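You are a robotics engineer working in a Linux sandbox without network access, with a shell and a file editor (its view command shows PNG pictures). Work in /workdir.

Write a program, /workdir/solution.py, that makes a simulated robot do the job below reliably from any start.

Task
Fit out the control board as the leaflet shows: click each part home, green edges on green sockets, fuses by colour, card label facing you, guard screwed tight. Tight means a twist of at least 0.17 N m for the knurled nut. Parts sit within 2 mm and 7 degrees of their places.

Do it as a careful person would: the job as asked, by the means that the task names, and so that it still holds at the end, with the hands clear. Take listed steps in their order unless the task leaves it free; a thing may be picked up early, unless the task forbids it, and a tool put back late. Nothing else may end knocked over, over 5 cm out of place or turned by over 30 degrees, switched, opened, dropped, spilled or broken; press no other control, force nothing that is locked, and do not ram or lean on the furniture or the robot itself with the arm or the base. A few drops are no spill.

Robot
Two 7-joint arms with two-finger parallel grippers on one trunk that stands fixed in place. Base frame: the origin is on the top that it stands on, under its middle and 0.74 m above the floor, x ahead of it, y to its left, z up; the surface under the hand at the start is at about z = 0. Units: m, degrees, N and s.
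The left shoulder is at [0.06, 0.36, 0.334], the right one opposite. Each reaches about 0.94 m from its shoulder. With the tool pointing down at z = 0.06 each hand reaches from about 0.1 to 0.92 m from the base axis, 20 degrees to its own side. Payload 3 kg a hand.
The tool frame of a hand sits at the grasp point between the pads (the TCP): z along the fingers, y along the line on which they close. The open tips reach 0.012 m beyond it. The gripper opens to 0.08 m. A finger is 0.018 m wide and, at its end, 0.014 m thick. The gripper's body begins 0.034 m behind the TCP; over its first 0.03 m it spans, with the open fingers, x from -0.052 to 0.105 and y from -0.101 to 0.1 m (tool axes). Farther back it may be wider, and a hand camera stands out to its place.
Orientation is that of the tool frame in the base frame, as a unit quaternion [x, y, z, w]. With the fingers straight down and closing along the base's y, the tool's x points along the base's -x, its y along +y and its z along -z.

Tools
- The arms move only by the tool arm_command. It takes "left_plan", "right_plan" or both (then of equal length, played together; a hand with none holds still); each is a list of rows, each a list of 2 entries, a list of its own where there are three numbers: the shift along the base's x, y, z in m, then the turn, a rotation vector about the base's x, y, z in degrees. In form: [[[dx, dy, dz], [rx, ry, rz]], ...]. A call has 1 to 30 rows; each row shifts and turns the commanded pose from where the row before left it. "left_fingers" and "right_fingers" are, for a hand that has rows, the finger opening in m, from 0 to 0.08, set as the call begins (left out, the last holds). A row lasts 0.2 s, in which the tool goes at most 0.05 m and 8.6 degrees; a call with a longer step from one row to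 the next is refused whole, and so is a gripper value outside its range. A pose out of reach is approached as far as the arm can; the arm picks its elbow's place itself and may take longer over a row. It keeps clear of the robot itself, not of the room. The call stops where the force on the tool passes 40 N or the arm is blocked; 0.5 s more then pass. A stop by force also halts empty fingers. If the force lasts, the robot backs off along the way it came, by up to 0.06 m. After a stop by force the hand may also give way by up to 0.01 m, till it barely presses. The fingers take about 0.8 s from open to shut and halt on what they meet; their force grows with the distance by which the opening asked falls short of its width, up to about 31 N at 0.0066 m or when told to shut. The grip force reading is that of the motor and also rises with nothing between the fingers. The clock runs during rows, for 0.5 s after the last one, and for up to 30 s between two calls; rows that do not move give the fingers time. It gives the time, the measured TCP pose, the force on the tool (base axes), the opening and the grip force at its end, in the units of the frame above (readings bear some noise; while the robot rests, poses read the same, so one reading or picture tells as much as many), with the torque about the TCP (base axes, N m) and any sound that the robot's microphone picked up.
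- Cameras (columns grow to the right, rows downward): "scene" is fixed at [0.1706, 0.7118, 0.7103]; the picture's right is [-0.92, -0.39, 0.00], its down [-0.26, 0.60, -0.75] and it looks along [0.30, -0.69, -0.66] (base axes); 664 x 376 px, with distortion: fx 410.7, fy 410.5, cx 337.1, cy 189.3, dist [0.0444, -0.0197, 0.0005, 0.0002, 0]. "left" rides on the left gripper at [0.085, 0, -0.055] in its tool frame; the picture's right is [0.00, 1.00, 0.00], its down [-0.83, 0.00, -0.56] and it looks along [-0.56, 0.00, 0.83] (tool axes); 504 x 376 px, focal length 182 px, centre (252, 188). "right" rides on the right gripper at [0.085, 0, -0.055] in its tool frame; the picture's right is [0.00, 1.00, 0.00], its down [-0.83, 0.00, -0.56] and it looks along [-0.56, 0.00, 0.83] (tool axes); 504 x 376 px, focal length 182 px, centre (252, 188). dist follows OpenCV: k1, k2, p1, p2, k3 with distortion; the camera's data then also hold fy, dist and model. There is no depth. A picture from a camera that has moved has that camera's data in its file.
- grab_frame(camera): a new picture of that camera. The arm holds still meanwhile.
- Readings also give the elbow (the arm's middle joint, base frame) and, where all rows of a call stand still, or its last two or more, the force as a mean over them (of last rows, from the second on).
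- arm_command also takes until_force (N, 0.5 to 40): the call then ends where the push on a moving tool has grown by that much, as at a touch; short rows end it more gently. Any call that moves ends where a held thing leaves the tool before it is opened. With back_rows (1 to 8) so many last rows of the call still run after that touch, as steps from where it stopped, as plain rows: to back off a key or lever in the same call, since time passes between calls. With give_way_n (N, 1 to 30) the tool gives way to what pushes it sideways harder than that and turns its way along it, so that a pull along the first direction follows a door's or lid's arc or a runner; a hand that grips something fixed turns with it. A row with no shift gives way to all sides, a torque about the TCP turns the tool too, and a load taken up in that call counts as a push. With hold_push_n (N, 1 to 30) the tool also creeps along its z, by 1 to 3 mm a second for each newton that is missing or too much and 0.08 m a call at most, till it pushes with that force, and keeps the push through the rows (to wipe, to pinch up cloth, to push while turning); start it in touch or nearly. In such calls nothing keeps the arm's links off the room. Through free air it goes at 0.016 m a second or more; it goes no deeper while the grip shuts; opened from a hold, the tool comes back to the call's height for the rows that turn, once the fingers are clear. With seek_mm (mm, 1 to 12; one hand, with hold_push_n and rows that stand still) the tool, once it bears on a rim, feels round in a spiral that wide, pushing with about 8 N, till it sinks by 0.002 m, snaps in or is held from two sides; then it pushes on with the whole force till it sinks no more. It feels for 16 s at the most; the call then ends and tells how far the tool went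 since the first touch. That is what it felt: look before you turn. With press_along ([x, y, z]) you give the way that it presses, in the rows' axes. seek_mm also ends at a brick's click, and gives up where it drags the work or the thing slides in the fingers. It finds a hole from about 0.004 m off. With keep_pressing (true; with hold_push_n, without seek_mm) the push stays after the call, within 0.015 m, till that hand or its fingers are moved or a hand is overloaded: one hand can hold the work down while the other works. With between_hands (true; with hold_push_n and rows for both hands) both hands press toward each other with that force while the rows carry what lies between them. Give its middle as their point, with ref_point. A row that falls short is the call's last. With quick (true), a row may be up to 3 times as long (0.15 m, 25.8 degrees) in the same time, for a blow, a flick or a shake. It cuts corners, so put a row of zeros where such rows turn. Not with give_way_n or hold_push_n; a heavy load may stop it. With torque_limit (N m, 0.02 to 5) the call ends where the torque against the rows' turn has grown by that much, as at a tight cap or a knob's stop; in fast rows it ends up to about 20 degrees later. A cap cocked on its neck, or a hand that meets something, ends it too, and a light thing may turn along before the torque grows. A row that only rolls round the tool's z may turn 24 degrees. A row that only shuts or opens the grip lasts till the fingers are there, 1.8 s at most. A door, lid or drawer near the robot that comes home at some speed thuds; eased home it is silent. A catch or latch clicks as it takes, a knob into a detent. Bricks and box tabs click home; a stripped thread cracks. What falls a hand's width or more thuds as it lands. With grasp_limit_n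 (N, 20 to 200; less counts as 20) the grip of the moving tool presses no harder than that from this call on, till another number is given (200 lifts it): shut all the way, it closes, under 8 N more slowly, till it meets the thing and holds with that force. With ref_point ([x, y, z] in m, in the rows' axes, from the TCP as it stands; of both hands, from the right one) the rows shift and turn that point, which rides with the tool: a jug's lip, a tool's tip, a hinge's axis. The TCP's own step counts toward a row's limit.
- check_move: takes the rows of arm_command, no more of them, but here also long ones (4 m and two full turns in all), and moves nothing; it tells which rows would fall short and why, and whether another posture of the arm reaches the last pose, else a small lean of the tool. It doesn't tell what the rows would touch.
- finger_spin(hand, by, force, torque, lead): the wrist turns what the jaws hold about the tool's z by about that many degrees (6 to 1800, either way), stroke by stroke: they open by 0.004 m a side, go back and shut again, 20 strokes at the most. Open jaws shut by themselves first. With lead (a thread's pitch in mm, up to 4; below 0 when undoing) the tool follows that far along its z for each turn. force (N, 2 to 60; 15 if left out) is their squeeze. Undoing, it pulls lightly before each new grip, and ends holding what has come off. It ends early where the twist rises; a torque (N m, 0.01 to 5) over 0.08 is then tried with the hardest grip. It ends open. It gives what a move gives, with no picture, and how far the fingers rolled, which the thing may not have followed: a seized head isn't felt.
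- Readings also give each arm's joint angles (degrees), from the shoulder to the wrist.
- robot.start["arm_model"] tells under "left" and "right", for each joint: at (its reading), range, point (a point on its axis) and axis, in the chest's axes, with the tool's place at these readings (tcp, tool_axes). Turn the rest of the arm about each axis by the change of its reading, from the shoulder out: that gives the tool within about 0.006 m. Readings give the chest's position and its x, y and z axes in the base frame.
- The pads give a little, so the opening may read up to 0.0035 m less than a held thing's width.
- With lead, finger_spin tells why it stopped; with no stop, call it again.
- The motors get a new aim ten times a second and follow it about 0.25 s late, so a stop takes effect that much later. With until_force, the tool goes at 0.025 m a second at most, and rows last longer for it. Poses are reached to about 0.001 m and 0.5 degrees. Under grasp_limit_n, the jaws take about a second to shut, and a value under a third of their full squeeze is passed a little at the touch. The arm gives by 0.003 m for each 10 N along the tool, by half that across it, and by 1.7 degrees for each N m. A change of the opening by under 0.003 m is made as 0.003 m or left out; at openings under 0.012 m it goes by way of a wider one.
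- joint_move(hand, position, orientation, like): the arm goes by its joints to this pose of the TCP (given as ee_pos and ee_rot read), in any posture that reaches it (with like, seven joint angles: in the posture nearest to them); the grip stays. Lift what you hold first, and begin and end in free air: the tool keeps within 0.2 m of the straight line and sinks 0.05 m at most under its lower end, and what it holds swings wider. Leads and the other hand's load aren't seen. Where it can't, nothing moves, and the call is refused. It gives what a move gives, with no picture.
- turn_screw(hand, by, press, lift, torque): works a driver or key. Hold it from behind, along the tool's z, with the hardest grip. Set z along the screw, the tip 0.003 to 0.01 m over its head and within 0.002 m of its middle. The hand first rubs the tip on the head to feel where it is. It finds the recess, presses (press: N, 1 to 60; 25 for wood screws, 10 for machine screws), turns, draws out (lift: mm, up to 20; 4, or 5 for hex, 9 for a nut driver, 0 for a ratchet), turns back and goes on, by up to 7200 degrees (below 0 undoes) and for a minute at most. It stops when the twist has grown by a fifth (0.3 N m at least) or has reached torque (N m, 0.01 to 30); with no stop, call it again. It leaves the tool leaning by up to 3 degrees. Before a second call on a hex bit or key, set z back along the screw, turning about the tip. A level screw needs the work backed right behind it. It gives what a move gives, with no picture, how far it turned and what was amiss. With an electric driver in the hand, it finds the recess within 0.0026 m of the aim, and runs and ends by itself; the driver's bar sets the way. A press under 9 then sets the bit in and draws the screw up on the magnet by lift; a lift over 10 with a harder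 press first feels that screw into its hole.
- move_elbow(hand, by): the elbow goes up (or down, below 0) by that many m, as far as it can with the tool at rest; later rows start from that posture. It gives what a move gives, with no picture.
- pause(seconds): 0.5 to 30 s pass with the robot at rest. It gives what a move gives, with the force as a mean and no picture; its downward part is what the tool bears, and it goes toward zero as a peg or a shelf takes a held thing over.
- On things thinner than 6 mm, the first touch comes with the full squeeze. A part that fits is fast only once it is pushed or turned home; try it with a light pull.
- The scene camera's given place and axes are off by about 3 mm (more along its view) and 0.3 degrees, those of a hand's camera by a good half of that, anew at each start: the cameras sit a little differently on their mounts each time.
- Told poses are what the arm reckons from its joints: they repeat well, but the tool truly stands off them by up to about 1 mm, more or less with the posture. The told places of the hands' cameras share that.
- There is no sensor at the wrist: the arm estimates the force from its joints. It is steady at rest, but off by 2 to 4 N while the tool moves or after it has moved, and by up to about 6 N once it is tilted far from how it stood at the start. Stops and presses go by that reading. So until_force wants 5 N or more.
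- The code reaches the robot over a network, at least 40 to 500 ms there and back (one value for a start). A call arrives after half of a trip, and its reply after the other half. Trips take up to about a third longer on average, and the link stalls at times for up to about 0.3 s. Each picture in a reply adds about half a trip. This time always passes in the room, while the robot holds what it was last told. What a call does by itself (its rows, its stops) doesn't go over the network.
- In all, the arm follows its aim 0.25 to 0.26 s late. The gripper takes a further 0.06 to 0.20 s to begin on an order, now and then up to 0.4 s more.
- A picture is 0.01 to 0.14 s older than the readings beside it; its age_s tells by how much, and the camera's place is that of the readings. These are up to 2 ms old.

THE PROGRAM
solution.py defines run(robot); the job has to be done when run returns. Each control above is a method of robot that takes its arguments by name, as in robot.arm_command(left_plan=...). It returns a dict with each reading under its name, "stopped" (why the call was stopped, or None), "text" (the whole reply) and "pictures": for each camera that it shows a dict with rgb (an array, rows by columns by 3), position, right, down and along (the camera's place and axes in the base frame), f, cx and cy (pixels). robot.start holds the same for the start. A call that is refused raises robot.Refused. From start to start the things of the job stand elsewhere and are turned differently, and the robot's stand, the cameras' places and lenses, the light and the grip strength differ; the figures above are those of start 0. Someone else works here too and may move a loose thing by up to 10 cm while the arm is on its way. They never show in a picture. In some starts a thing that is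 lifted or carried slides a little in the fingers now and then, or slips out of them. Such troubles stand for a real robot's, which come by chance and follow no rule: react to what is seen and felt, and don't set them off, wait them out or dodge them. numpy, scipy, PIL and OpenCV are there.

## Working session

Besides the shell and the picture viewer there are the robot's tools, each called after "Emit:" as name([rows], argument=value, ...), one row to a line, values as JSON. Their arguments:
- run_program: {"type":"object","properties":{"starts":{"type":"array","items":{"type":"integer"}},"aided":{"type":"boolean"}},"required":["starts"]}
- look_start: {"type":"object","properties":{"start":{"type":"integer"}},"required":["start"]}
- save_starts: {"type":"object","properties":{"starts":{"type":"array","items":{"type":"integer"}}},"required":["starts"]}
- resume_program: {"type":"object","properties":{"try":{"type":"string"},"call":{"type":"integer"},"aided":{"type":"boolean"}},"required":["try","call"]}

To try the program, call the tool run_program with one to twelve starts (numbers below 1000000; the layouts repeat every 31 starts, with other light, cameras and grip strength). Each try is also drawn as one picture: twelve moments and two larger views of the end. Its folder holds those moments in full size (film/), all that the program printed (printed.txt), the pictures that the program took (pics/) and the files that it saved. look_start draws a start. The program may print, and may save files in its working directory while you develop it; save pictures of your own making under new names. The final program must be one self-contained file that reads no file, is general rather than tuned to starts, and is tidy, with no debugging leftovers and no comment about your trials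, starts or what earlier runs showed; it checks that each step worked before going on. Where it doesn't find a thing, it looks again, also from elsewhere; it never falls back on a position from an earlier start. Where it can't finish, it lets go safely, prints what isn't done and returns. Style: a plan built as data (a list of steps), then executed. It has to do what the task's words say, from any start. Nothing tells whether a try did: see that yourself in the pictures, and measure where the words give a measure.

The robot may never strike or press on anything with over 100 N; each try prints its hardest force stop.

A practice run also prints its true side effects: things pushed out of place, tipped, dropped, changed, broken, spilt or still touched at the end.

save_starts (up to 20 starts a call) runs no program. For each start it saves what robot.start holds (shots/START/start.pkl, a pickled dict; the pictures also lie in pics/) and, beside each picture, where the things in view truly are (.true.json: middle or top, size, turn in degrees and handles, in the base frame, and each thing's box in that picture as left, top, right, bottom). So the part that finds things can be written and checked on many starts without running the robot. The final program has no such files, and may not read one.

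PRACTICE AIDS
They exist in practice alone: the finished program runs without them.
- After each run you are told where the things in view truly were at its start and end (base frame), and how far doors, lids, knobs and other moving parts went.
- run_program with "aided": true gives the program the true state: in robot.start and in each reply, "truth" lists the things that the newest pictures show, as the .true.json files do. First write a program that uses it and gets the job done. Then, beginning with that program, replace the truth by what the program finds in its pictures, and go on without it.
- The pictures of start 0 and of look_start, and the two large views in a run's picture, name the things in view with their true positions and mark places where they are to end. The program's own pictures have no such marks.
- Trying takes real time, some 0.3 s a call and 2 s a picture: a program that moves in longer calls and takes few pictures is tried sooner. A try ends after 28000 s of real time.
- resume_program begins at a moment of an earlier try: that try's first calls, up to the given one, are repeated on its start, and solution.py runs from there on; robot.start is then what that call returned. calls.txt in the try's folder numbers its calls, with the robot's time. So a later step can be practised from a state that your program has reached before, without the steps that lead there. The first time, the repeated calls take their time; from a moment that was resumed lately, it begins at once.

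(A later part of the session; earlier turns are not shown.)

```bash
cd /workdir && wc -l src/* && cat build.sh && cat src/a_math.py src/b_render.py
```

```text
   93 src/a_math.py
  253 src/b_render.py
   47 src/c_space.py
  202 src/d_models.py
  230 src/e_seeing.py
  112 src/f_table.py
  263 src/g_arms.py
  217 src/h_planning.py
  360 src/i_work.py
 1777 total
#!/bin/sh
# build.sh [extra files]: src + extras -> solution.py
cd /workdir; cat src/[a-z]_*.py "$@" > solution.py; python -m py_compile solution.py && wc -l solution.py
"""Fits out the control board: drivers, fuses, wireless module, memory card, guard and nuts."""
import functools
import itertools
from dataclasses import dataclass, field, replace

import cv2
import numpy as np
from scipy.spatial.transform import Rotation

MM = 0.001


# ---------------------------------------------------------------- frames

def _rotation(i, j, degrees):
    a = np.radians(np.asarray(degrees, float))
    R = np.zeros(a.shape + (3, 3))
    R[..., 3 - i - j, 3 - i - j] = 1
    R[..., i, i] = R[..., j, j] = np.cos(a)
    R[..., j, i] = np.sin(a)
    R[..., i, j] = -np.sin(a)
    return R


def Rx(degrees):
    return _rotation(1, 2, degrees)


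def Ry(degrees):
    return _rotation(2, 0, degrees)


def Rz(degrees):
    return _rotation(0, 1, degrees)


def turn_between(R0, R1):
    """The rotation vector, in degrees and base axes, that takes R0 to R1."""
    return Rotation.from_matrix(R1 @ R0.T).as_rotvec(degrees=True)


def turn_by(vector):
    return Rotation.from_rotvec(vector, degrees=True).as_matrix()


def heading(R):
    """The direction of the first axis, seen from above."""
    return np.degrees(np.arctan2(R[1, 0], R[0, 0]))


def norm(vector):
    return float(np.linalg.norm(vector))


def unit(vector):
    return vector / (norm(vector) + 1e-12)


class Pose:
    """A rigid frame: position p in metres and axes R."""

    def __init__(self, p=(0, 0, 0), R=np.eye(3)):
        self.p = np.array(p, float)
        self.R = np.array(R, float)

    def __matmul__(self, other):
        if isinstance(other, Pose):
            return Pose(self.p + self.R @ other.p, self.R @ other.R)
        return np.asarray(other) @ self.R.T + self.p

    def inverse(self):
        return Pose(-self.R.T @ self.p, self.R.T)

    def shifted(self, shift):
        return Pose(self.p + shift, self.R)

    def raised(self, by):
        return self.shifted((0, 0, by))

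    def backed(self, by):
        return self.shifted(-by * self.R[:, 2])

    def turned(self, R):
        return Pose(self.p, R @ self.R)


def at(x, y, z, R=np.eye(3)):
    """A pose whose position is given in millimetres."""
    return Pose(np.array([x, y, z]) * MM, R)


X, Y, Z = UPRIGHT = np.eye(3)
DOWN = np.diag([-1.0, 1.0, -1.0])       # the tool pointing down, its camera toward the robot


# ---------------------------------------------------------------- meshes and model fitting

COLOURS = {                                   # as seen on a top face, over the table's own colour
    'table': (1.0, 1.0, 1.0), 'red': (1.05, 0.25, 0.27), 'black': (0.25, 0.23, 0.22), 'green': (0.40, 0.98, 0.42),
    'blue': (0.42, 0.60, 1.28), 'yellow': (1.55, 1.45, 0.48), 'brass': (1.18, 0.95, 0.40), 'white': (1.5, 1.5, 1.5),
    'steel': (1.3, 1.33, 1.4), 'teal': (0.15, 0.80, 0.75), 'navy': (0.62, 0.64, 0.95), 'slot': (0.3, 0.25, 0.2),
    'pad': (0.4, 0.4, 0.4), 'label': (1.6, 1.6, 1.6), 'pin': (1.45, 1.30, 0.75), 'mirror': (0.9, 0.3, 0.18),
    'mint': (0.75, 1.25, 0.75)}
MATERIALS = list(COLOURS)
FACINGS = np.vstack([np.eye(3), -np.eye(3)])


class Mesh:
    """Convex quads, each with a label for its material and for the way it faces."""

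    def __init__(self, quads, labels):
        self.quads, self.labels = quads, labels

    def __add__(self, other):
        return Mesh(np.vstack([self.quads, other.quads]), np.r_[self.labels, other.labels])

    def placed(self, pose):
        return Mesh(pose @ self.quads, self.labels)

    @property
    def normals(self):
        q = self.quads
        n = np.cross(q[:, 2] - q[:, 0], q[:, 3] - q[:, 1])
        return n / np.linalg.norm(n, axis=1, keepdims=True)


NOTHING = Mesh(np.zeros((0, 4, 3)), np.zeros(0, int))


def joined(*meshes):
    return sum(meshes, NOTHING)


def faces(material, quads):
    mesh = Mesh(np.array(quads, float) * MM, None)
    mesh.labels = 6 * MATERIALS.index(material) + np.argmax(mesh.normals @ FACINGS.T + 1e-6 * np.arange(6), axis=1)
    return mesh


def walls(outline, z0, z1):
    return [[(*a, z0), (*b, z0), (*b, z1), (*a, z1)] for a, b in zip(outline, np.roll(outline, -1, 0))]


def rectangle(x, y, long_x, long_y):
    return np.array([[-1, -1], [1, -1], [1, 1], [-1, 1]]) * [long_x / 2, long_y / 2] + [x, y]


def circle(x, y, diameter, sides=12):
    a = np.arange(sides) * 2 * np.pi / sides
    return np.stack([np.cos(a), np.sin(a)], 1) * diameter / 2 + [x, y]


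def box(material, x, y, long_x, long_y, z0, z1):
    outline = rectangle(x, y, long_x, long_y)
    lids = [[(*c, z1) for c in outline], [(*c, z0) for c in outline[::-1]]]
    return faces(material, walls(outline, z0, z1) + lids)


def tube(material, outer, inner, z0, z1, lining=None):
    """A prism with a hole through it."""
    rings = list(zip(outer, np.roll(outer, -1, 0), np.roll(inner, -1, 0), inner))
    lids = [[(*c, z1) for c in ring] for ring in rings] + [[(*c, z0) for c in ring[::-1]] for ring in rings]
    return faces(material, walls(outer, z0, z1) + lids) + faces(lining or material, walls(inner[::-1], z0, z1))


def rod(material, x, y, diameter, z0, z1, sides=8):
    outline = circle(x, y, diameter, sides)
    top = [[(*c, z1) for c in outline[[0, i, i + 1, i + 2]]] for i in range(1, sides - 2, 2)]
    return faces(material, walls(outline, z0, z1) + top)


class View:
    """A picture, over the table's own colour, with its camera and whatever stands in its way."""

    def __init__(self, image, p, R, f, centre, blocker=NOTHING):
        self.image, self.p, self.R, self.f, self.centre = image, p, R, f, np.asarray(centre, float)
        self.size = np.array(image.shape[1::-1])
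        self.whole = np.zeros(2, int), self.size
        self.blocker = blocker

    def project(self, points):
        c = (points - self.p) @ self.R.T
        return self.centre + self.f * c[..., :2] / np.maximum(c[..., 2:], 1e-3)

    def point_at(self, pixels, z):
        """Where the rays through these pixels meet the level z."""
        xy = (np.asarray(pixels) - self.centre) / self.f
        rays = np.concatenate([xy, np.ones_like(xy[..., :1])], -1) @ self.R
        return self.p + rays * (z - self.p[2]) / np.minimum(rays[..., 2:], -1e-3)

    def window(self, mesh, margin):
        pixels = self.project(mesh.quads.reshape(-1, 3))
        low = np.clip(np.floor(pixels.min(0)) - margin, 0, self.size).astype(int)
        high = np.clip(np.ceil(pixels.max(0)) + margin, 0, self.size).astype(int)
        return low, high

    def crop(self, window):
        (u0, v0), (u1, v1) = window
        return self.image[v0:v1, u0:u1]

    def render(self, mesh, window, fine=1):
        """The label of the nearest face at each sample of the window; 0 where there is none."""
        low, high = window
        size = (high - low) * fine
        xs, ys = [((low[i] + (np.arange(size[i]) + 0.5) / fine - self.centre[i]) / self.f).astype(np.float32)
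                  for i in (0, 1)]
        V = (mesh.quads - self.p) @ self.R.T
        normals = np.cross(V[:, 2] - V[:, 0], V[:, 3] - V[:, 1])
        offsets = (normals * V[:, 0]).sum(1) - 1e-18
        planes = np.concatenate([np.cross(np.roll(V, -1, 1), V), (normals / offsets[:, None])[:, None]], 1)
        planes = planes.astype(np.float32)
        pixels = (self.project(mesh.quads) - low) * fine
        first = np.clip(pixels.min(1), 0, size).astype(int)
        last = np.clip(pixels.max(1) + 1, 0, size).astype(int)
        labels = np.zeros(size[::-1], np.int32)
        nearness = np.zeros(size[::-1], np.float32)
        for i in np.flatnonzero((offsets < 0) & (last > first).all(1)):
            rows, columns = slice(first[i, 1], last[i, 1]), slice(first[i, 0], last[i, 0])
            a = planes[i, :, :, None]
            t = (a[:, 0] * xs[columns])[:, None] + (a[:, 1] * ys[rows] + a[:, 2])[:, :, None]
            hit = (t[:4].min(0) >= 0) & (t[4] > nearness[rows, columns])
            np.copyto(nearness[rows, columns], t[4], where=hit)
            np.copyto(labels[rows, columns], mesh.labels[i], where=hit)
        return labels


def expected_colours(mesh):
    """The colour that each label should show, darker the less its faces look upward."""
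    colours = np.repeat(np.array(list(COLOURS.values()), np.float32), 6, axis=0)
    shade = np.ones(len(colours), np.float32)
    shade[mesh.labels] = 0.55 + 0.45 * mesh.normals[:, 2].clip(-0.3)
    return colours * shade[:, None]


def blurred(image, sigma):
    return cv2.GaussianBlur(image, (0, 0), sigma) if sigma else image


def shrunk(image, fine):
    return cv2.resize(image, (image.shape[1] // fine, image.shape[0] // fine), interpolation=cv2.INTER_AREA)


def grown(mask, pixels):
    kernel = cv2.getStructuringElement(cv2.MORPH_ELLIPSE, (2 * pixels + 1,) * 2)
    return cv2.dilate(mask.astype(np.uint8), kernel) > 0


OPPONENT = np.array([[0.35, 0.35, 0.35], [0.7, -0.7, 0], [0.4, 0.4, -0.8]], np.float32)
LENS_BLUR = 0.55


class Comparison:
    """One picture against a model and its surroundings, edge by edge, with the model's colours fitted to it."""

    def __init__(self, view, mesh, context, scale, fine):
        self.view, self.context, self.scale, self.fine = view, context, scale, fine
        self.window = view.window(mesh, int(4 + 3 * scale))
        self.usable = (self.window[1] - self.window[0]).min() > 4
        if self.usable:
            self.mask = grown(view.render(mesh, self.window) > 0, int(2 + 1.5 * scale))
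            hidden = view.render(mesh + Mesh(view.blocker.quads, 0 * view.blocker.labels - 1), self.window) < 0
            self.mask &= ~grown(hidden, int(1 + scale))
            self.usable = self.mask.sum() > 30
        if self.usable:
            self.seen = self.edges(view.crop(self.window) @ OPPONENT.T, 0)
            self.misfit = self.fit_colours(mesh + context)

    def edges(self, image, lens=LENS_BLUR):
        image = blurred(image, np.hypot(self.scale, lens))
        return (image - blurred(image, 2.0 + 1.5 * self.scale))[self.mask]

    def fit_colours(self, mesh):
        """Fits each label's colour, within reason, and returns what is left unexplained."""
        labels = self.view.render(mesh, self.window, self.fine)
        self.colours = expected_colours(mesh) @ OPPONENT.T
        behind = self.mask & (labels[::self.fine, ::self.fine] == 0)
        if behind.any():
            self.colours[0] = OPPONENT @ np.median(self.view.crop(self.window)[behind], 0)
        shown = np.flatnonzero(np.bincount(labels.ravel()))
        basis = np.stack([self.edges(shrunk((labels == k).astype(np.float32), self.fine)) for k in shown], 1)
        guess = basis @ self.colours[shown]
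        prior = self.colours[shown] * np.clip((guess * self.seen).sum() / ((guess * guess).sum() + 1e-9), 0.5, 1.5)
        energy = (basis * basis).sum(0)
        stiffness = 0.15 * energy + 0.01 * energy.mean() + 1e-4
        self.weights = np.ones(len(basis), np.float32)
        for _ in range(2):
            weighted = basis.T * self.weights
            change = np.linalg.solve(weighted @ basis + np.diag(stiffness), weighted @ (self.seen - basis @ prior))
            self.residual = self.seen - basis @ (prior + change)
            errors = (self.residual ** 2).sum(1)
            self.noise = errors.mean() + 1e-9
            self.weights = 1 / (1 + errors / (3 * self.noise))
        self.colours[shown] = prior + change
        return errors.sum() + stiffness @ (change ** 2).sum(1)

    def predicted(self, mesh):
        image = np.take(self.colours, self.view.render(mesh + self.context, self.window, self.fine), axis=0)
        return self.edges(shrunk(image, self.fine))


def fit_model(views, build, spread, steps, scales, fine=3, context=NOTHING):
    """Finds the offsets x at which the mesh build(x) lies on the pictures.

    spread tells how far each offset is expected to go, and steps moves it by about half a pixel.
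    Returns x, and the share and the amount of the edges there that only the mesh explains."""
    x = np.zeros(len(spread))
    for scale in scales:
        compared = [Comparison(view, build(x), context, scale, min(fine, 2) if scale > 1 else fine) for view in views]
        compared = [c for c in compared if c.usable]
        if not compared:
            return x, 0.0, 0.0
        H = np.diag(1 / np.square(spread))
        g = -H @ x
        nudged = [(build(x + step), build(x - step), 2 * step.sum()) for step in np.diag(steps)]
        for c in compared:
            J = np.stack([(c.predicted(ahead) - c.predicted(behind)).ravel() / span for ahead, behind, span in nudged])
            weighted = J * np.repeat(c.weights, 3) / (c.noise * 6 * (1 + scale ** 2))
            H, g = H + weighted @ J.T, g + weighted @ c.residual.ravel()
        change = np.linalg.solve(H, g)
        x = x + 1.2 * change / max(1, np.abs(change / steps).max() / (3 + 3 * scale))
    without = sum(c.fit_colours(context) for c in compared)
    amount = without - sum(c.misfit for c in compared)
    return x, amount / without, amount


def mount_shift(pictures):
    """How far a hand's camera sits off its told place, in its own axes, from where it sees the open pads."""
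    grey = np.max([picture['rgb'].mean(2) for picture in pictures], 0).astype(np.float32)
    kernel = np.ones((21, 21), np.uint8)
    middles = []
    for left in (125, 299):
        patch = cv2.resize(grey[222:302, left:left + 80], None, fx=4, fy=4)
        dark = (patch < np.percentile(patch, [15, 50]).mean()).astype(np.uint8)
        _, blobs, stats, _ = cv2.connectedComponentsWithStats(cv2.morphologyEx(dark, cv2.MORPH_OPEN, kernel))
        dark = (blobs == 1 + np.argmax(stats[1:, 4])).astype(np.uint8)
        rim = (2 * patch < cv2.erode(patch, kernel) + cv2.dilate(patch, kernel)) & (cv2.dilate(dark, kernel) > 0)
        rows, columns = np.nonzero(rim | (cv2.erode(dark, kernel[:13, :13]) > 0))
        middles.append([left + (columns.mean() + 0.5) / 4, 222 + (rows.mean() + 0.5) / 4])
    first = pictures[0]
    rays = (np.array(middles) - [first['cx'], first['cy']]) / first['f']
    seen = np.r_[rays.mean(0), 1] * PAD_SPAN / (rays[1, 0] - rays[0, 0])
    return np.clip(PAD_MIDDLE - seen, -6 * MM, 6 * MM)


PAD_SPAN = 90 * MM                                      # between the open pads' middles
PAD_MIDDLE = np.array([0.0, 38.1, 94.5]) * MM           # their mean place in the camera's axes
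```

```bash
cd /workdir && cat src/c_space.py src/d_models.py
```

```text
# ---------------------------------------------------------------- clearances

@dataclass
class Block:
    """A box, swollen round its z by radius: one without length and breadth is a cylinder."""
    pose: Pose
    half: np.ndarray
    radius: float = 0.0


def block(x, y, long_x, long_y, z0, z1, radius=0):
    return Block(at(x, y, (z0 + z1) / 2), np.array([long_x, long_y, z1 - z0]) * MM / 2, radius * MM)


def placed(blocks, pose):
    return [Block(pose @ b.pose, b.half, b.radius) for b in blocks]


def balls_in(blocks):
    """Balls (x, y, z, radius) that fill the blocks."""
    balls = []
    for b in blocks:
        radius = np.clip(b.half.min() / 2, min(b.half.min(), 2.5 * MM), 16 * MM)
        lines = [np.linspace(-h, h, 1 + int(np.ceil(2 * h / max(1.5 * radius, 5 * MM)))) for h in b.half - radius]
        balls += [[*(b.pose @ np.array(point)), radius] for point in itertools.product(*lines)]
    return np.array(balls)


def carried(balls, poses):
    """The balls as they stand at each of the poses."""
    return np.array([np.c_[pose @ balls[:, :3], balls[:, 3]] for pose in poses])


def clearances(sets, blocks, far=0.03):
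    """For each set of balls, its least distance from the blocks, up to far."""
    gaps = np.full(len(sets), far)
    low, high = (sets[..., :3] - sets[..., 3:]).min(1) - far, (sets[..., :3] + sets[..., 3:]).max(1) + far
    for b in blocks:
        reach = abs(b.pose.R) @ b.half + b.radius
        near = ((b.pose.p + reach > low) & (b.pose.p - reach < high)).all(1)
        if near.any():
            beyond = np.maximum(abs((sets[near, :, :3] - b.pose.p) @ b.pose.R) - b.half, 0)
            aside = np.maximum(np.hypot(beyond[..., 0], beyond[..., 1]) - b.radius, 0)
            gaps[near] = np.minimum(gaps[near], (np.hypot(aside, beyond[..., 2]) - sets[near, :, 3]).min(1))
    return gaps


# ---------------------------------------------------------------- the things (millimetres, z up from the table)

PCB_TOP, SOCKET_TOP, CARD_SLOT_TOP, POST_TOP, STUD_TOP = 14.6, 23.1, 28.6, 46, 62


def socket(material, x, y, outer, inner, top=SOCKET_TOP, sides=None):
    inside, outside = rectangle(x, y, *inner), rectangle(x, y, *outer)
    body = tube(sides or material, outside, inside, PCB_TOP, top - 0.2) + box('slot', x, y, *inner, PCB_TOP, PCB_TOP + 1)
    return body + tube(material, outside, inside, top - 0.2, top)


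def socket_pair(x, y, apart):
    return joined(*[socket(colour, x, y + side * apart / 2, (23.1, 5.2), (20.7, 2.4))
                    for colour, side in (('green', 1), ('black', -1))])


DRIVER_YS = [-56, -28, 0, 28, 56]
FRONT_X, MODULE_Y, BLUE_Y, YELLOW_Y, CARD_Y, POST_Y = -58, -8, 72, 38, -62, 85
BOARD_MESH = joined(
    box('white', -28, 0, 135.2, 209.6, 0, 3.2), box('red', -28, 0, 120, 196, 13, PCB_TOP),
    box('black', -29, -29, 13.8, 13.8, PCB_TOP, 16), box('white', -30, -47, 4, 10, PCB_TOP, 17.3),
    *[socket_pair(0, y, 12.7) + rod('steel', 24, y, 7, PCB_TOP, 20.7) for y in DRIVER_YS],
    socket_pair(FRONT_X, MODULE_Y, 22.9),
    socket('blue', FRONT_X, BLUE_Y, (10, 24.4), (3.2, 16.7)), socket('yellow', FRONT_X, YELLOW_Y, (10, 24.4), (3.2, 16.7)),
    socket('white', FRONT_X, CARD_Y, (8, 30.2), (4.3, 26.2), CARD_SLOT_TOP, 'mirror'),
    *[rod('mirror', 0, y, 10.2, PCB_TOP, POST_TOP - 0.2, 6) + rod('brass', 0, y, 10.2, POST_TOP - 0.2, POST_TOP, 6)
      + rod('steel', 0, y, 6, POST_TOP, STUD_TOP) + box('white', -28, np.sign(y) * 116, 23.2, 21.6, 0, 3.2)
      for y in (-POST_Y, POST_Y)])
BOARD_BLOCKS = [
    block(-28, 0, 136, 256, 0, 3), block(-28, 0, 120, 196, 0, 16), block(0, 0, 24, 130, 0, SOCKET_TOP),
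    block(24, 0, 8, 120, 0, 20.7), block(FRONT_X, MODULE_Y, 24, 29, 0, SOCKET_TOP), block(FRONT_X, 55, 10, 59, 0, SOCKET_TOP),
    block(FRONT_X, CARD_Y, 8, 30.2, 0, CARD_SLOT_TOP), *[block(0, y, 0, 0, 0, STUD_TOP, 5) for y in (-POST_Y, POST_Y)]]

RACK_FLOOR = 4.8
RACK_SLOTS = [(-50, 17, 12.5), (0, 17, 12.5), (50, 26, 18)]          # x, length, top
RACK_MESH = joined(box('white', 0, 0, 150, 32, 0, RACK_FLOOR), *[
    tube('white', rectangle(x, 0, long + 6, 10), rectangle(x, 0, long, 3), RACK_FLOOR, top, 'slot')
    for x, long, top in RACK_SLOTS])
RACK_BLOCKS = [block(0, 0, 150, 32, 0, RACK_FLOOR)] + [block(x, 0, long + 6, 10, 0, top) for x, long, top in RACK_SLOTS]

LEAFLET_FACE = at(-96.5, 0, 0, Ry(30))          # its z runs up the sheet, which leans away
LEAFLET_MESH = box('white', 1, 0, 2, 420, 0, 306).placed(LEAFLET_FACE) + box('white', 76, 0, 41, 420, 0, 265)
LEAFLET_BLOCKS = placed([block(22, 0, 56, 440, 0, 312)], LEAFLET_FACE) + [block(76, 0, 60, 440, 0, 270)]
LEAFLET_PICTURES = [(136, 224, 100, 55), (0, 220, 82, 42), (-155, 217, 88, 45), (139, 130, 110, 55), (19, 130, 95, 52),
                    (-135, 125, 66, 32), (136, 34, 66, 32), (0, 48, 98, 50), (-135, 43, 98, 55)]

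STAND_MESH = joined(
    rod('black', 0, 0, 98, 0, 70, 12), box('black', -28, 0, 186, 48, 70, 104), rod('black', 0, 0, 50, 104, 500),
    *[rod('white', 50, y, 170, 0, 420, 12) + box('white', -20, y, 150, 190, 0, 20) for y in (-360, 360)])
MAST_BLOCKS = [block(0, 0, 0, 0, 0, 70, 52), block(-28, 0, 190, 52, 70, 106), block(0, 0, 0, 0, 0, 1000, 28)]
BASE_BLOCKS = [b for y in (-360, 360) for b in (block(20, y, 80, 0, 0, 140, 72), block(-20, y, 150, 190, 0, 20),
                                                block(60, y, 0, 0, 140, 400, 70))]


def pin_rows(apart):
    """The green and the black pin row of a plug-in part."""
    return joined(*[
        joined(box(colour, x, 0, 2.6, 20.4, 6, 8.2), box(colour, x, 0, 2.5, 20.4, 10.2, 12.1),
               *[box('pin', x, (i - 3.5) * 2.54, 0.9, 0.9, 0, 6) for i in range(8)])
        for colour, x in (('green', -apart / 2), ('black', apart / 2))])


def fuse_mesh(colour):
    return joined(box(colour, 0, 0, 18, 4, 6.4, 17), box(colour, 0, 0, 19, 5.2, 17, 19.4),
                  *[box('steel', x, 0, 5.3, 0.8, 0, 6.4) for x in (-4.7, 4.7)])


DRIVER_MESH = joined(
    pin_rows(12.7), box('white', 0, 0, 15.2, 20.6, 8.2, 10.2), box('mint', -7.65, 0, 0.1, 20.4, 8.2, 10.2),
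    box('blue', 0, 0, 9, 13.2, 10.2, 13.8), *[box('blue', 0, i * 3, 9, 1.2, 13.8, 23.9) for i in range(-2, 3)])
MODULE_MESH = joined(pin_rows(22.9), box('navy', 0, 0, 25.4, 32, 8.2, 10.2), box('steel', 0, -3, 17, 16.2, 10.2, 12.7))
CARD_MESH = box('black', 0, 0, 24, 2.1, 0, 32) + box('label', 0, -1.1, 21, 0.1, 8.5, 30.5)
NUT_MESH = joined(*[tube('brass', circle(0, 0, wide, 16), circle(0, 0, 6.1, 16), z0, z1, 'slot')
                    for wide, z0, z1 in ((12, 0, 4.5), (23.8, 4.5, 14.3))])
GUARD_MESH = joined(
    *[box('teal', 0, y, 155, 4.5, 0, 10) for y in (-16.75, 16.75)],
    *[box('teal', x, 0, 3.7, 29, 0, 10) for x in (-75.65, -42.5, -14.2, 14.2, 42.5, 75.65)],
    *[tube('teal', circle(x, 0, 22.6), circle(x, 0, 7.5), 0, 10) for x in (-POST_Y, POST_Y)])


def pads_mesh(opening):
    return joined(*[box('pad', 0, side * (opening / 2 / MM + 7), 18, 14, -7, 11) for side in (-1, 1)])


def knuckles_mesh(opening):
    """The rest of what a hand's camera sees of that hand, in the tool frame."""
    return joined(box('white', 0, 0, 42, 200, -90, -34),
                  *[box('white', 0, side * (opening / 2 / MM + 16), 20, 21, -36, -7) for side in (-1, 1)])


def hand_blocks(opening):
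    """The fingers, body, camera, camera mount and flange, in the tool frame."""
    gap = opening / 2 / MM
    fingers = [block(0, side * (gap + out), 18, thick, z0, z1) for side in (-1, 1)
               for out, thick, z0, z1 in ((7, 14, -7, 12), (12, 16, -20, -7), (17, 20, -36, -20))]
    return fingers + [block(0, 0, 64, 206, -106, -33), block(74, 0, 84, 50, -90, -37), block(-40, 0, 28, 44, -90, -40),
                      block(0, 0, 96, 96, -160, -104)]


@dataclass(eq=False)
class Grasp:
    """The tool's pose in a part's frame, and the part's width between the jaws."""
    pose: Pose
    width: float
    cost: float = 0.0


def grasp(tcp, along, camera, width, cost=0.0):
    """A grasp with the fingers pointing along one axis and the camera standing out toward another."""
    return Grasp(at(*tcp, np.array([camera, np.cross(along, camera), along]).T), width * MM, cost)


def grasps_from_above(z, width, yaws=(0, 180), tilts=(0,), pivot=0):
    """Grasps with the TCP at the height z, closing along the part's y, leaning about a point that far below it."""
    return [Grasp(at(0, 0, z - pivot, Rz(yaw) @ Ry(tilt) @ DOWN).backed(pivot * MM), width * MM, abs(tilt))
            for yaw in yaws for tilt in tilts]


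def grasps_from_beside(axis, reach, z, width, lean=0):
    """Grasps of a part's lower end from either side, which leave its top to the other hand."""
    c, s = np.cos(np.radians(lean)), np.sin(np.radians(lean))
    return [grasp(out * reach + z * Z, s * Z - c * out, -c * Z - s * out, width) for out in (axis, -axis)]


def grasps_from_below(axis, z, width):
    return [grasp(z * Z, Z, side * np.cross(axis, Z), width, 20) for side in (1, -1)]


@dataclass(eq=False)
class Kind:
    """A kind of thing. A part's frame has z up from its lower end as it sits on the board."""
    name: str
    mesh: Mesh
    rests: list                                     # (way it can lie, degrees after which it looks the same again)
    fitting: list = field(default_factory=list)     # grasps in which it can be put in its place
    passing: list = field(default_factory=list)     # grasps from which the other hand can take it in one of those
    yaws: tuple = (0,)                              # the turns with which it fits its place
    blocks: list = None

    def __post_init__(self):
        self.corners = np.unique(self.mesh.quads.reshape(-1, 3), axis=0)
        self.middle = (self.corners.min(0) + self.corners.max(0)) / 2
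        self.blocks = self.blocks or [Block(Pose(self.middle), np.ptp(self.corners, axis=0) / 2)]

    def lying(self, R, spot, level=0.0):
        """Its pose when it rests at that level, turned by R, with its middle over the spot."""
        x, y = np.asarray(spot[:2]) - (R @ self.middle)[:2]
        return Pose((x, y, level - (self.corners @ R[2]).min()), R)


ROUND = tuple(range(0, 360, 15))

DRIVER = Kind(
    'stepper driver', DRIVER_MESH,
    [(R, 360) for R in (Ry(105) @ Rz(180), Ry(105), UPRIGHT, Rx(180), Rx(105), Rx(-105))],
    grasps_from_above(26.5, 12.5),
    grasps_from_beside(X, 7.2, 3.4, 20.4) + grasps_from_beside(Y, 6, 1.8, 15.2, 5) + grasps_from_below(Y, 0.4, 20.4))
BLUE_FUSE, YELLOW_FUSE = (Kind(
    colour + ' fuse', fuse_mesh(colour), [(Rx(87), 360), (UPRIGHT, 180), (Ry(88), 360)],
    grasps_from_above(25, 4.6), grasps_from_beside(Y, 10.4, 1.6, 17.5, 5) + grasps_from_beside(X, 7, 2, 4.6),
    (0, 180))
    for colour in ('blue', 'yellow'))
MODULE = Kind(
    'wireless module', MODULE_MESH, [(R, 360) for R in (UPRIGHT, Rx(180), Ry(88), Ry(-88))],
    grasps_from_above(17.7, 31.6), grasps_from_below(X, 0, 25.6))
CARD = Kind(
    'memory card', CARD_MESH, [(Rx(90), 180), (Rx(-90), 360)],
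    grasps_from_above(31.2, 2.1, tilts=(0, -15, 15, -30), pivot=4), grasps_from_beside(Y, 12, 7, 24, 3))
GUARD = Kind('guard', GUARD_MESH, [(UPRIGHT, 180)], grasps_from_above(14.5, 37.6), yaws=(0, 180))
NUT = Kind('knurled nut', NUT_MESH, [(UPRIGHT, 1), (Ry(90), 180)], grasps_from_above(14.5, 24.6, ROUND),
           blocks=[block(0, 0, 0, 0, 0, 14, 12.4)])
SMALL_KINDS = [DRIVER, BLUE_FUSE, YELLOW_FUSE, MODULE, NUT]
BOARD = Kind('board', BOARD_MESH, [(UPRIGHT, 360)], blocks=BOARD_BLOCKS)
RACK = Kind('rack', RACK_MESH, [(UPRIGHT, 180)], blocks=RACK_BLOCKS)
LEAFLET = Kind('leaflet', LEAFLET_MESH, [(UPRIGHT, 360)], blocks=LEAFLET_BLOCKS)


@dataclass(eq=False)
class Thing:
    kind: Kind
    pose: Pose
    share: float = 1.0          # of the edges round it that its model explains
    amount: float = 0.0

    @property
    def mesh(self):
        return self.kind.mesh.placed(self.pose)

    @property
    def blocks(self):
        return placed(self.kind.blocks, self.pose)

    @property
    def middle(self):
        return self.pose @ self.kind.middle

    @property
    def merit(self):
        """The evidence for it, marked down unless it lies in its usual way."""
        return self.amount * (1.0 if self.pose.R[2] @ self.kind.rests[0][0][2] > 0.9 else 0.85)
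```

```bash
cd /workdir && cat src/e_seeing.py src/f_table.py
```

```text
# ---------------------------------------------------------------- finding things

CAMERA = at(85, 0, -55, np.array([[0, 1, 0], [-0.827, 0, -0.5622], [-0.5622, 0, 0.827]]).T)     # in the tool frame
TABLE_LOW, TABLE_HIGH = np.array([0.0, -0.60]), np.array([0.72, 0.68])                         # the part that is searched


def table_colour(pictures):
    return np.median(np.vstack([picture['rgb'][:240:4, ::4].reshape(-1, 3) for picture in pictures]), 0)


def hand_view(picture, opening, mount, white):
    """A hand camera's picture as a View. It also bears the tool's pose and the jaws' opening."""
    u, _, vt = np.linalg.svd([picture['right'], picture['down'], picture['along']])
    R = u @ vt
    tool = Pose(picture['position'], R.T) @ CAMERA.inverse()
    view = View((picture['rgb'] / white).astype(np.float32), picture['position'] + R.T @ mount, R, picture['f'],
                (picture['cx'], picture['cy']), (pads_mesh(opening) + knuckles_mesh(opening)).placed(tool))
    view.tool, view.opening = tool, opening
    return view


def contrast(view, others):
    """How each pixel differs from the bare table round it, in opponent colours, and where nothing is in the way."""
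    clear = ~grown(view.render(view.blocker + others, view.whole) > 0, 4)
    table = np.ones_like(view.image)
    for tint, low, high, sigma in ((0.16, 0.5, 1.5, 40), (0.10, 0.72, 1.13, 14)):
        ratio = view.image / table
        plain = np.ptp(ratio, axis=2) / ratio.mean(2).clip(0.05) < tint
        weight = (clear & plain & (ratio.mean(2) > low) & (ratio.mean(2) < high)).astype(np.float32)[..., None]
        sums = cv2.resize(blurred(shrunk(np.dstack([view.image * weight, weight]), 4), sigma / 4), tuple(view.size))
        table = (sums[..., :3] + 0.02 * table) / (sums[..., 3:] + 0.02)
    return (view.image / table - 1) @ OPPONENT.T * clear[..., None], clear


def sampled(image, pixels):
    pixels = (pixels - 0.5).astype(np.float32)
    return cv2.remap(image, pixels[..., 0], pixels[..., 1], cv2.INTER_LINEAR)


def best_first(things):
    return sorted(things, key=lambda thing: -thing.merit)


def matches(view, kinds, spot, reach, level=0.0, step=18, fine=2):
    """Every kind, rest and turn at its best place within reach (pixels) of the spot, the best first."""
    width = 0.007 * view.f / norm(view.p - spot)
    seen = (view.seen - blurred(view.seen, width)) * view.clear[..., None]
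    seen = cv2.copyMakeBorder(seen, reach, reach, reach, reach, cv2.BORDER_CONSTANT)
    found = []
    for kind in kinds:
        for rest, period in kind.rests:
            for yaw in range(0, period, step):
                thing = Thing(kind, kind.lying(Rz(yaw) @ rest, spot, level))
                mesh, middle = thing.mesh, thing.middle
                low, high = window = view.window(mesh, int(1.5 * width))
                if (high - low).min() < 5:
                    continue
                colours = (expected_colours(mesh) - 1) @ OPPONENT.T
                template = shrunk(np.take(colours, view.render(mesh, window, fine), axis=0), fine)
                template = blurred(template, LENS_BLUR) - blurred(template, width)
                around = seen[low[1]:high[1] + 2 * reach, low[0]:high[0] + 2 * reach]
                _, overlap, _, place = cv2.minMaxLoc(cv2.matchTemplate(around, template, cv2.TM_CCORR))
                energy = float((template ** 2).sum()) + 1e-6
                gain = np.clip(overlap / energy, 0.5, 1.2)
                moved = view.point_at(view.project(middle) + np.array(place) - reach, middle[2])
                found.append(Thing(kind, thing.pose.shifted(moved - middle), amount=gain * (2 * overlap - gain * energy)))
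    return best_first(found)


GREENS = [MATERIALS.index('green'), MATERIALS.index('mint')]
LYING = (8, 8, 0.5, 15)                 # how far a fit may go: mm along x, y, z, then degrees about z, x, y
LEANING = (8, 8, 3, 15, 8, 8)


def refined(views, thing, spread=LYING, scales=(1.6, 1.0, 0.6, 0.6), fine=3, context=NOTHING):
    """The thing fitted to the pictures."""
    middle = thing.middle
    pixel = min(norm(view.p - middle) / view.f for view in views)
    turn = np.degrees(pixel / np.linalg.norm(thing.kind.corners - thing.kind.middle, axis=1).max())

    def posed(x):
        R = turn_by(np.r_[x[4:], 0]) @ Rz(x[3]) if len(x) > 4 else Rz(x[3])
        return Pose(middle + x[:3] * MM, R) @ thing.pose.shifted(-middle)

    steps = np.array([pixel / MM] * 3 + [turn] * 3)[:len(spread)] * 0.6
    x, share, amount = fit_model(views, lambda x: thing.kind.mesh.placed(posed(x)), spread, steps, scales, fine, context)
    return Thing(thing.kind, posed(x), share, amount)


def refined_in_hand(view, load, context=NOTHING):
    """The load, which can only slide and swing between the pads, fitted to its own hand's picture."""
    bare = View(view.image, view.p, view.R, view.f, view.centre, knuckles_mesh(view.opening).placed(view.tool))
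    swing = np.degrees(0.4 * MM / np.linalg.norm(load.pose @ load.kind.corners, axis=1).max())

    def posed(x):
        return Pose(x[:3] * MM, Ry(x[3])) @ load.pose

    x, share, amount = fit_model(
        [bare], lambda x: load.kind.mesh.placed(view.tool @ posed(x)), (2, 0.4, 2, 2), np.array([0.4, 0.4, 0.4, swing]),
        (2.5, 1.6, 1.0, 0.6, 0.6), context=context + pads_mesh(view.opening).placed(view.tool))
    return Thing(load.kind, posed(x), share, amount)


def either_way(thing):
    """The thing, and its mirror twin if only the colour of its edges tells them apart."""
    twin = Thing(thing.kind, thing.pose @ Pose(R=Rz(180)))
    return [thing, twin] if thing.kind in (DRIVER, MODULE) else [thing]


def green_fit(view, thing):
    """How much greener the picture is at the thing's green edge, and less green at its black one, than half way."""
    mesh = thing.mesh
    window = view.window(mesh, 1)
    if (window[1] - window[0]).min() < 3:
        return 0.0
    materials = view.render(mesh + Mesh(view.blocker.quads, 0 * view.blocker.labels), window, 2) // 6
    sides = shrunk(np.isin(materials, GREENS) - np.float32(materials == MATERIALS.index('black')), 2)
    red, green, blue = view.crop(window).transpose(2, 0, 1)
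    return float((sides * np.clip((green - np.maximum(red, blue)) / (green + 0.1) - 0.15, -0.15, 0.15)).sum())


def distinct(things, count):
    """The first few of the things that aren't near copies of one before them."""
    kept = []
    for thing in things:
        if not any(other.kind is thing.kind and norm(turn_between(other.pose.R, thing.pose.R)) < 25
                   and norm(other.middle - thing.middle) < 0.012 for other in kept):
            kept.append(thing)
        if len(kept) == count:
            break
    return kept


def best_views(views, point, count):
    """The pictures that show the point largest, with nothing of the hand before it."""
    def shows(view):
        u, v = view.project(point).astype(int)
        return 8 < u < view.size[0] - 8 and 8 < v < view.size[1] - 8 and view.clear[v - 6:v + 7, u - 6:u + 7].all()

    return sorted(filter(shows, views), key=lambda view: norm(view.p - point))[:count]


def find_leaflet(views):
    """The leaflet's pose, from the red pictures printed on it."""
    y, z = np.meshgrid(np.arange(-203, 210, 14), np.arange(7, 306, 14))
    red = np.any([(abs(y - py) < wide / 2) & (abs(z - pz) < high / 2) for py, pz, wide, high in LEAFLET_PICTURES], 0)
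    points = LEAFLET_FACE @ (np.stack([0 * y, y, z], -1).reshape(-1, 3) * MM)
    weights = red.ravel() - red.mean()
    maps = []
    for view in views:
        redness = (view.image[..., 0] - view.image[..., 1:].max(2)) / (view.image[..., 0] + 0.2)
        maps.append(np.clip(redness * 6 - 0.5, 0, 1) * ~grown(view.render(view.blocker, view.whole) > 0, 3))
    best = np.array([[0.60, 0.05, 0.0]])
    for spans, counts, sigma, keep in (((0.15, 0.45, 30), (13, 31, 11), 4, 25), ((0.012, 0.015, 3), (5, 3, 3), 2, 4),
                                       ((0.004, 0.008, 1.5), (5, 5, 5), 1.5, 1)):
        around = list(itertools.product(*[np.linspace(-s, s, n) for s, n in zip(spans, counts)]))
        tries = (best[:, None] + around).reshape(-1, 3)
        world = (points @ Rz(tries[:, 2]).transpose(0, 2, 1) + (tries * [1, 1, 0])[:, None]).astype(np.float32)
        scores = sum(sampled(blurred(red_map, sigma), view.project(world)) @ weights for view, red_map in zip(views, maps))
        best = tries[np.argsort(-scores)[:keep]]
    return Pose(best[0] * [1, 1, 0], Rz(best[0, 2]))


def pixel_grid(view):
    return np.dstack(np.meshgrid(*map(np.arange, view.size))) + 0.5


def plan_view(views):
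    """The pictures merged into one from straight above, two millimetres to the pixel."""
    size = np.round((TABLE_HIGH - TABLE_LOW)[::-1] / 0.002).astype(int)
    middle = (TABLE_HIGH + TABLE_LOW) / 2
    plan = View(np.zeros((size[1], size[0], 3), np.float32), np.r_[middle, 20.0], np.array([[0, 1.0, 0], [1, 0, 0], [0, 0, -1]]),
                20 / 0.002, size / 2)
    points = plan.point_at(pixel_grid(plan), 0.007)
    layers = np.array([sampled(view.seen, view.project(points)) for view in views])
    weights = np.array([(sampled(view.clear.astype(np.float32), view.project(points)) > 0.99)
                        / np.linalg.norm(points - view.p, axis=2) ** 6 for view in views])
    plan.seen = ((layers * weights[..., None]).sum(0) / (weights.sum(0)[..., None] + 1e-9)).astype(np.float32)
    plan.clear = weights.sum(0) > 0
    return plan


def find_large(views, plan, kind, step):
    """The one board, rack or guard anywhere on the table."""
    guesses = matches(plan, [kind], plan.p * [1, 1, 0], int(plan.size.max() // 2), step=step, fine=1)
    fits = [refined(near, guess, scales=(2.5, 1.5, 0.8, 0.6), fine=2) for guess in distinct(guesses, 4)
            if (near := best_views(views, guess.middle, 2))]
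    return max(fits, key=lambda thing: thing.share, default=None)


def coloured(view):
    return np.hypot(view.seen[..., 1], view.seen[..., 2]) > 0.13


def covered(view, mesh, margin):
    return grown(view.render(mesh, view.whole) > 0, margin)


def small_spots(view, mask):
    """The middles of the mask's patches that have about the size of a part."""
    merged = cv2.morphologyEx(mask.astype(np.uint8), cv2.MORPH_CLOSE, np.ones((3, 3), np.uint8))
    _, _, stats, middles = cv2.connectedComponentsWithStats(merged)
    spots = []
    for (_, _, wide, high, area), middle in zip(stats[1:], middles[1:]):
        spot = view.point_at(middle + 0.5, 0.007)
        pixel = norm(spot - view.p) / view.f / MM
        if area * pixel ** 2 > 35 and max(wide, high) * pixel < 62:
            spots.append(spot)
    return spots


def recognised(views, kinds, spot, level=0.0, context=NOTHING, reach=0.012):
    """What lies at the spot, and how, as far as the first two pictures suggest and all of them bear out."""
    spread = LEANING if level else LYING
    guesses = []
    for kind in kinds:
        found = [matches(view, [kind], spot, int(reach * view.f / norm(view.p - spot)) + 1, level) for view in views[:2]]
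        guesses += distinct(itertools.chain(*zip(*[distinct(some, 3) for some in found])), 3 if len(kinds) > 1 else 5)
    rough = best_first(refined(views[:2], guess, spread, (1.2, 0.8), 2, context) for guess in guesses)
    fits = best_first(refined(views, fit, spread, (0.8, 0.6, 0.6), 3, context) for fit in distinct(rough, 3))
    return fits[0] if fits else None


def card_in_rack(views, rack):
    """The card upright in either end slot, its label to either side."""
    fits = [refined(views, Thing(CARD, pose @ at(50, 0, RACK_FLOOR, Rz(turn))), scales=(0.8, 0.6), context=RACK_MESH.placed(pose))
            for pose in (rack.pose, rack.pose @ Pose(R=Rz(180))) for turn in (0, 180)]
    return max(fits, key=lambda thing: thing.amount)


# ---------------------------------------------------------------- what is on the table

TABLE_TOP = [block(400, 0, 2000, 4000, -100, 0)]
UNSEEN = [block(400, -1120, 1600, 1000, 0, 280), block(400, 1200, 1600, 1000, 0, 280)]
BEFORE_LOOKING = [block(750, 0, 400, 1400, 0, 265), block(400, 0, 2000, 4000, 0, 120)]


def clutter_blocks(views, plan, unexplained, tile=20):
    """Blocks round the other things on the table, as high as the pictures allow them to be."""
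    points = plan.point_at(pixel_grid(plan), 0)
    opinions = [((grown(coloured(view) | (view.seen[..., 0] < -0.55), 1) * 2 - 1) * view.clear).astype(np.float32)
                for view in views]
    heights = np.zeros(unexplained.shape)
    for z in np.arange(0.01, 0.16, 0.015):
        votes = np.array([sampled(opinion, view.project(points + z * Z)) for view, opinion in zip(views, opinions)])
        heights[unexplained & (votes.min(0) > -0.5) & ((votes > 0.5).sum(0) > 1)] = z
    blocks = []
    for row, column in itertools.product(*[range(0, size, tile) for size in heights.shape]):
        part = np.s_[row:row + tile, column:column + tile]
        solid = points[part][heights[part] > 0] / MM
        if len(solid) > 8:
            middle, span = (solid.min(0) + solid.max(0)) / 2, np.ptp(solid, axis=0) + 4
            blocks.append(block(*middle[:2], *span[:2], 0, heights[part].max() / MM + 12))
    return blocks


class Table:
    """What is known of the things on the table."""

    def __init__(self):
        self.leaflet = self.board = self.rack = None
        self.loose, self.seated, self.clutter = [], [], BEFORE_LOOKING

    def things(self, without=None):
        known = (self.leaflet, self.board, self.rack, *self.seated, *self.loose)
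        return [thing for thing in known if thing and thing is not without]

    def blocks(self, without=None):
        near = [b for thing in self.things(without) for b in thing.blocks]
        return MAST_BLOCKS + BASE_BLOCKS + UNSEEN + self.clutter + near

    def prepare(self, view):
        """Gives the view its contrast against the bare table."""
        view.seen, view.clear = contrast(view, STAND_MESH + self.leaflet.mesh)
        return view

    def support(self, spot):
        """The level on which a part at the spot lies, and the mesh that bears it."""
        if self.rack and (abs(self.rack.pose.inverse() @ spot)[:2] < (0.08, 0.022)).all():
            return RACK_FLOOR * MM, self.rack.mesh
        return 0.0, NOTHING

    def survey(self, views, wanted):
        """Finds the board, the leaflet, the rack and the wanted parts, and takes all else for clutter."""
        self.leaflet = Thing(LEAFLET, find_leaflet(views))
        plan = plan_view([self.prepare(view) for view in views])
        odd = coloured(plan) & plan.clear
        self.board = self.board or believed(find_large(views, plan, BOARD, 8))
        self.loose = []
        if not self.board:
            return
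        plan.clear &= ~covered(plan, self.board.mesh, 3)
        if GUARD in wanted and (guard := believed(find_large(views, plan, GUARD, 6))):
            self.loose.append(guard)
            plan.clear &= ~covered(plan, guard.mesh, 2)
        wide = cv2.morphologyEx((odd & plan.clear).astype(np.uint8), cv2.MORPH_OPEN, np.ones((22, 3), np.uint8))
        plan.clear &= ~grown(wide, 10)
        self.rack = believed(find_large(views, plan, RACK, 6))
        if CARD in wanted and (card := self.find_card(views, plan)):
            self.loose.append(card)
        kinds = [kind for kind in SMALL_KINDS if kind in wanted]
        found = self.recognise(views, kinds, small_spots(plan, odd & plan.clear)) if kinds else []
        for kind in kinds:
            self.loose += [thing for thing in found if thing.kind is kind][:wanted.count(kind)]
        known = covered(plan, joined(*[thing.mesh for thing in self.things() if thing.kind is not LEAFLET]), 8)
        wall = placed([block(640, 0, 1000, 4000, 0, 1000)], Pose(self.leaflet.pose.p))
        self.clutter = clutter_blocks(views, plan, grown(odd & ~known, 4) & ~known) + wall

    def recognise(self, views, kinds, spots):
        """The parts at the spots, the surest first."""
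        found = [believed(recognised(near, kinds, spot, *self.support(spot))) for spot in spots
                 if (near := best_views(views, spot, 3))]
        kept = []
        for thing in sorted(filter(None, found), key=lambda thing: -thing.share):
            if all(norm(thing.middle - other.middle) > 0.01 for other in kept):
                kept.append(thing)
        return kept

    def find_card(self, views, plan):
        """The card, standing in the rack or else lying on the table."""
        if self.rack and (card := believed(card_in_rack(best_views(views, self.rack.middle, 4), self.rack))):
            return card
        striking = (abs(plan.seen[..., 0]) > 0.45) & plan.clear & ~grown(coloured(plan), 4)
        striking &= ~covered(plan, self.rack.mesh if self.rack else NOTHING, 4)
        return next(iter(self.recognise(views, [CARD], small_spots(plan, striking))), None)

    def free_spots(self, origin, count):
        """Places on the bare table with room for a part and the fingers round it, the handiest first."""
        spots = np.array(list(itertools.product(np.arange(0.16, 0.50, 0.02), np.arange(-0.42, 0.43, 0.02), [0.0])))
        spots = spots[clearances(np.c_[spots, np.full(len(spots), 0.042)][:, None], self.blocks()) > 0]
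        kept = []
        for spot in sorted(spots, key=lambda spot: norm(spot - (0.34, 0, 0)) + 0.3 * norm(spot - origin)):
            if len(kept) < count and all(norm(spot - other) > 0.07 for other in kept):
                kept.append(spot)
        return kept


def believed(thing):
    """The thing, if its model explains enough of the edges round it. The board and the rack bear much else."""
    return thing if thing and thing.share > (0.15 if thing.kind in (BOARD, RACK) else 0.35) else None
```

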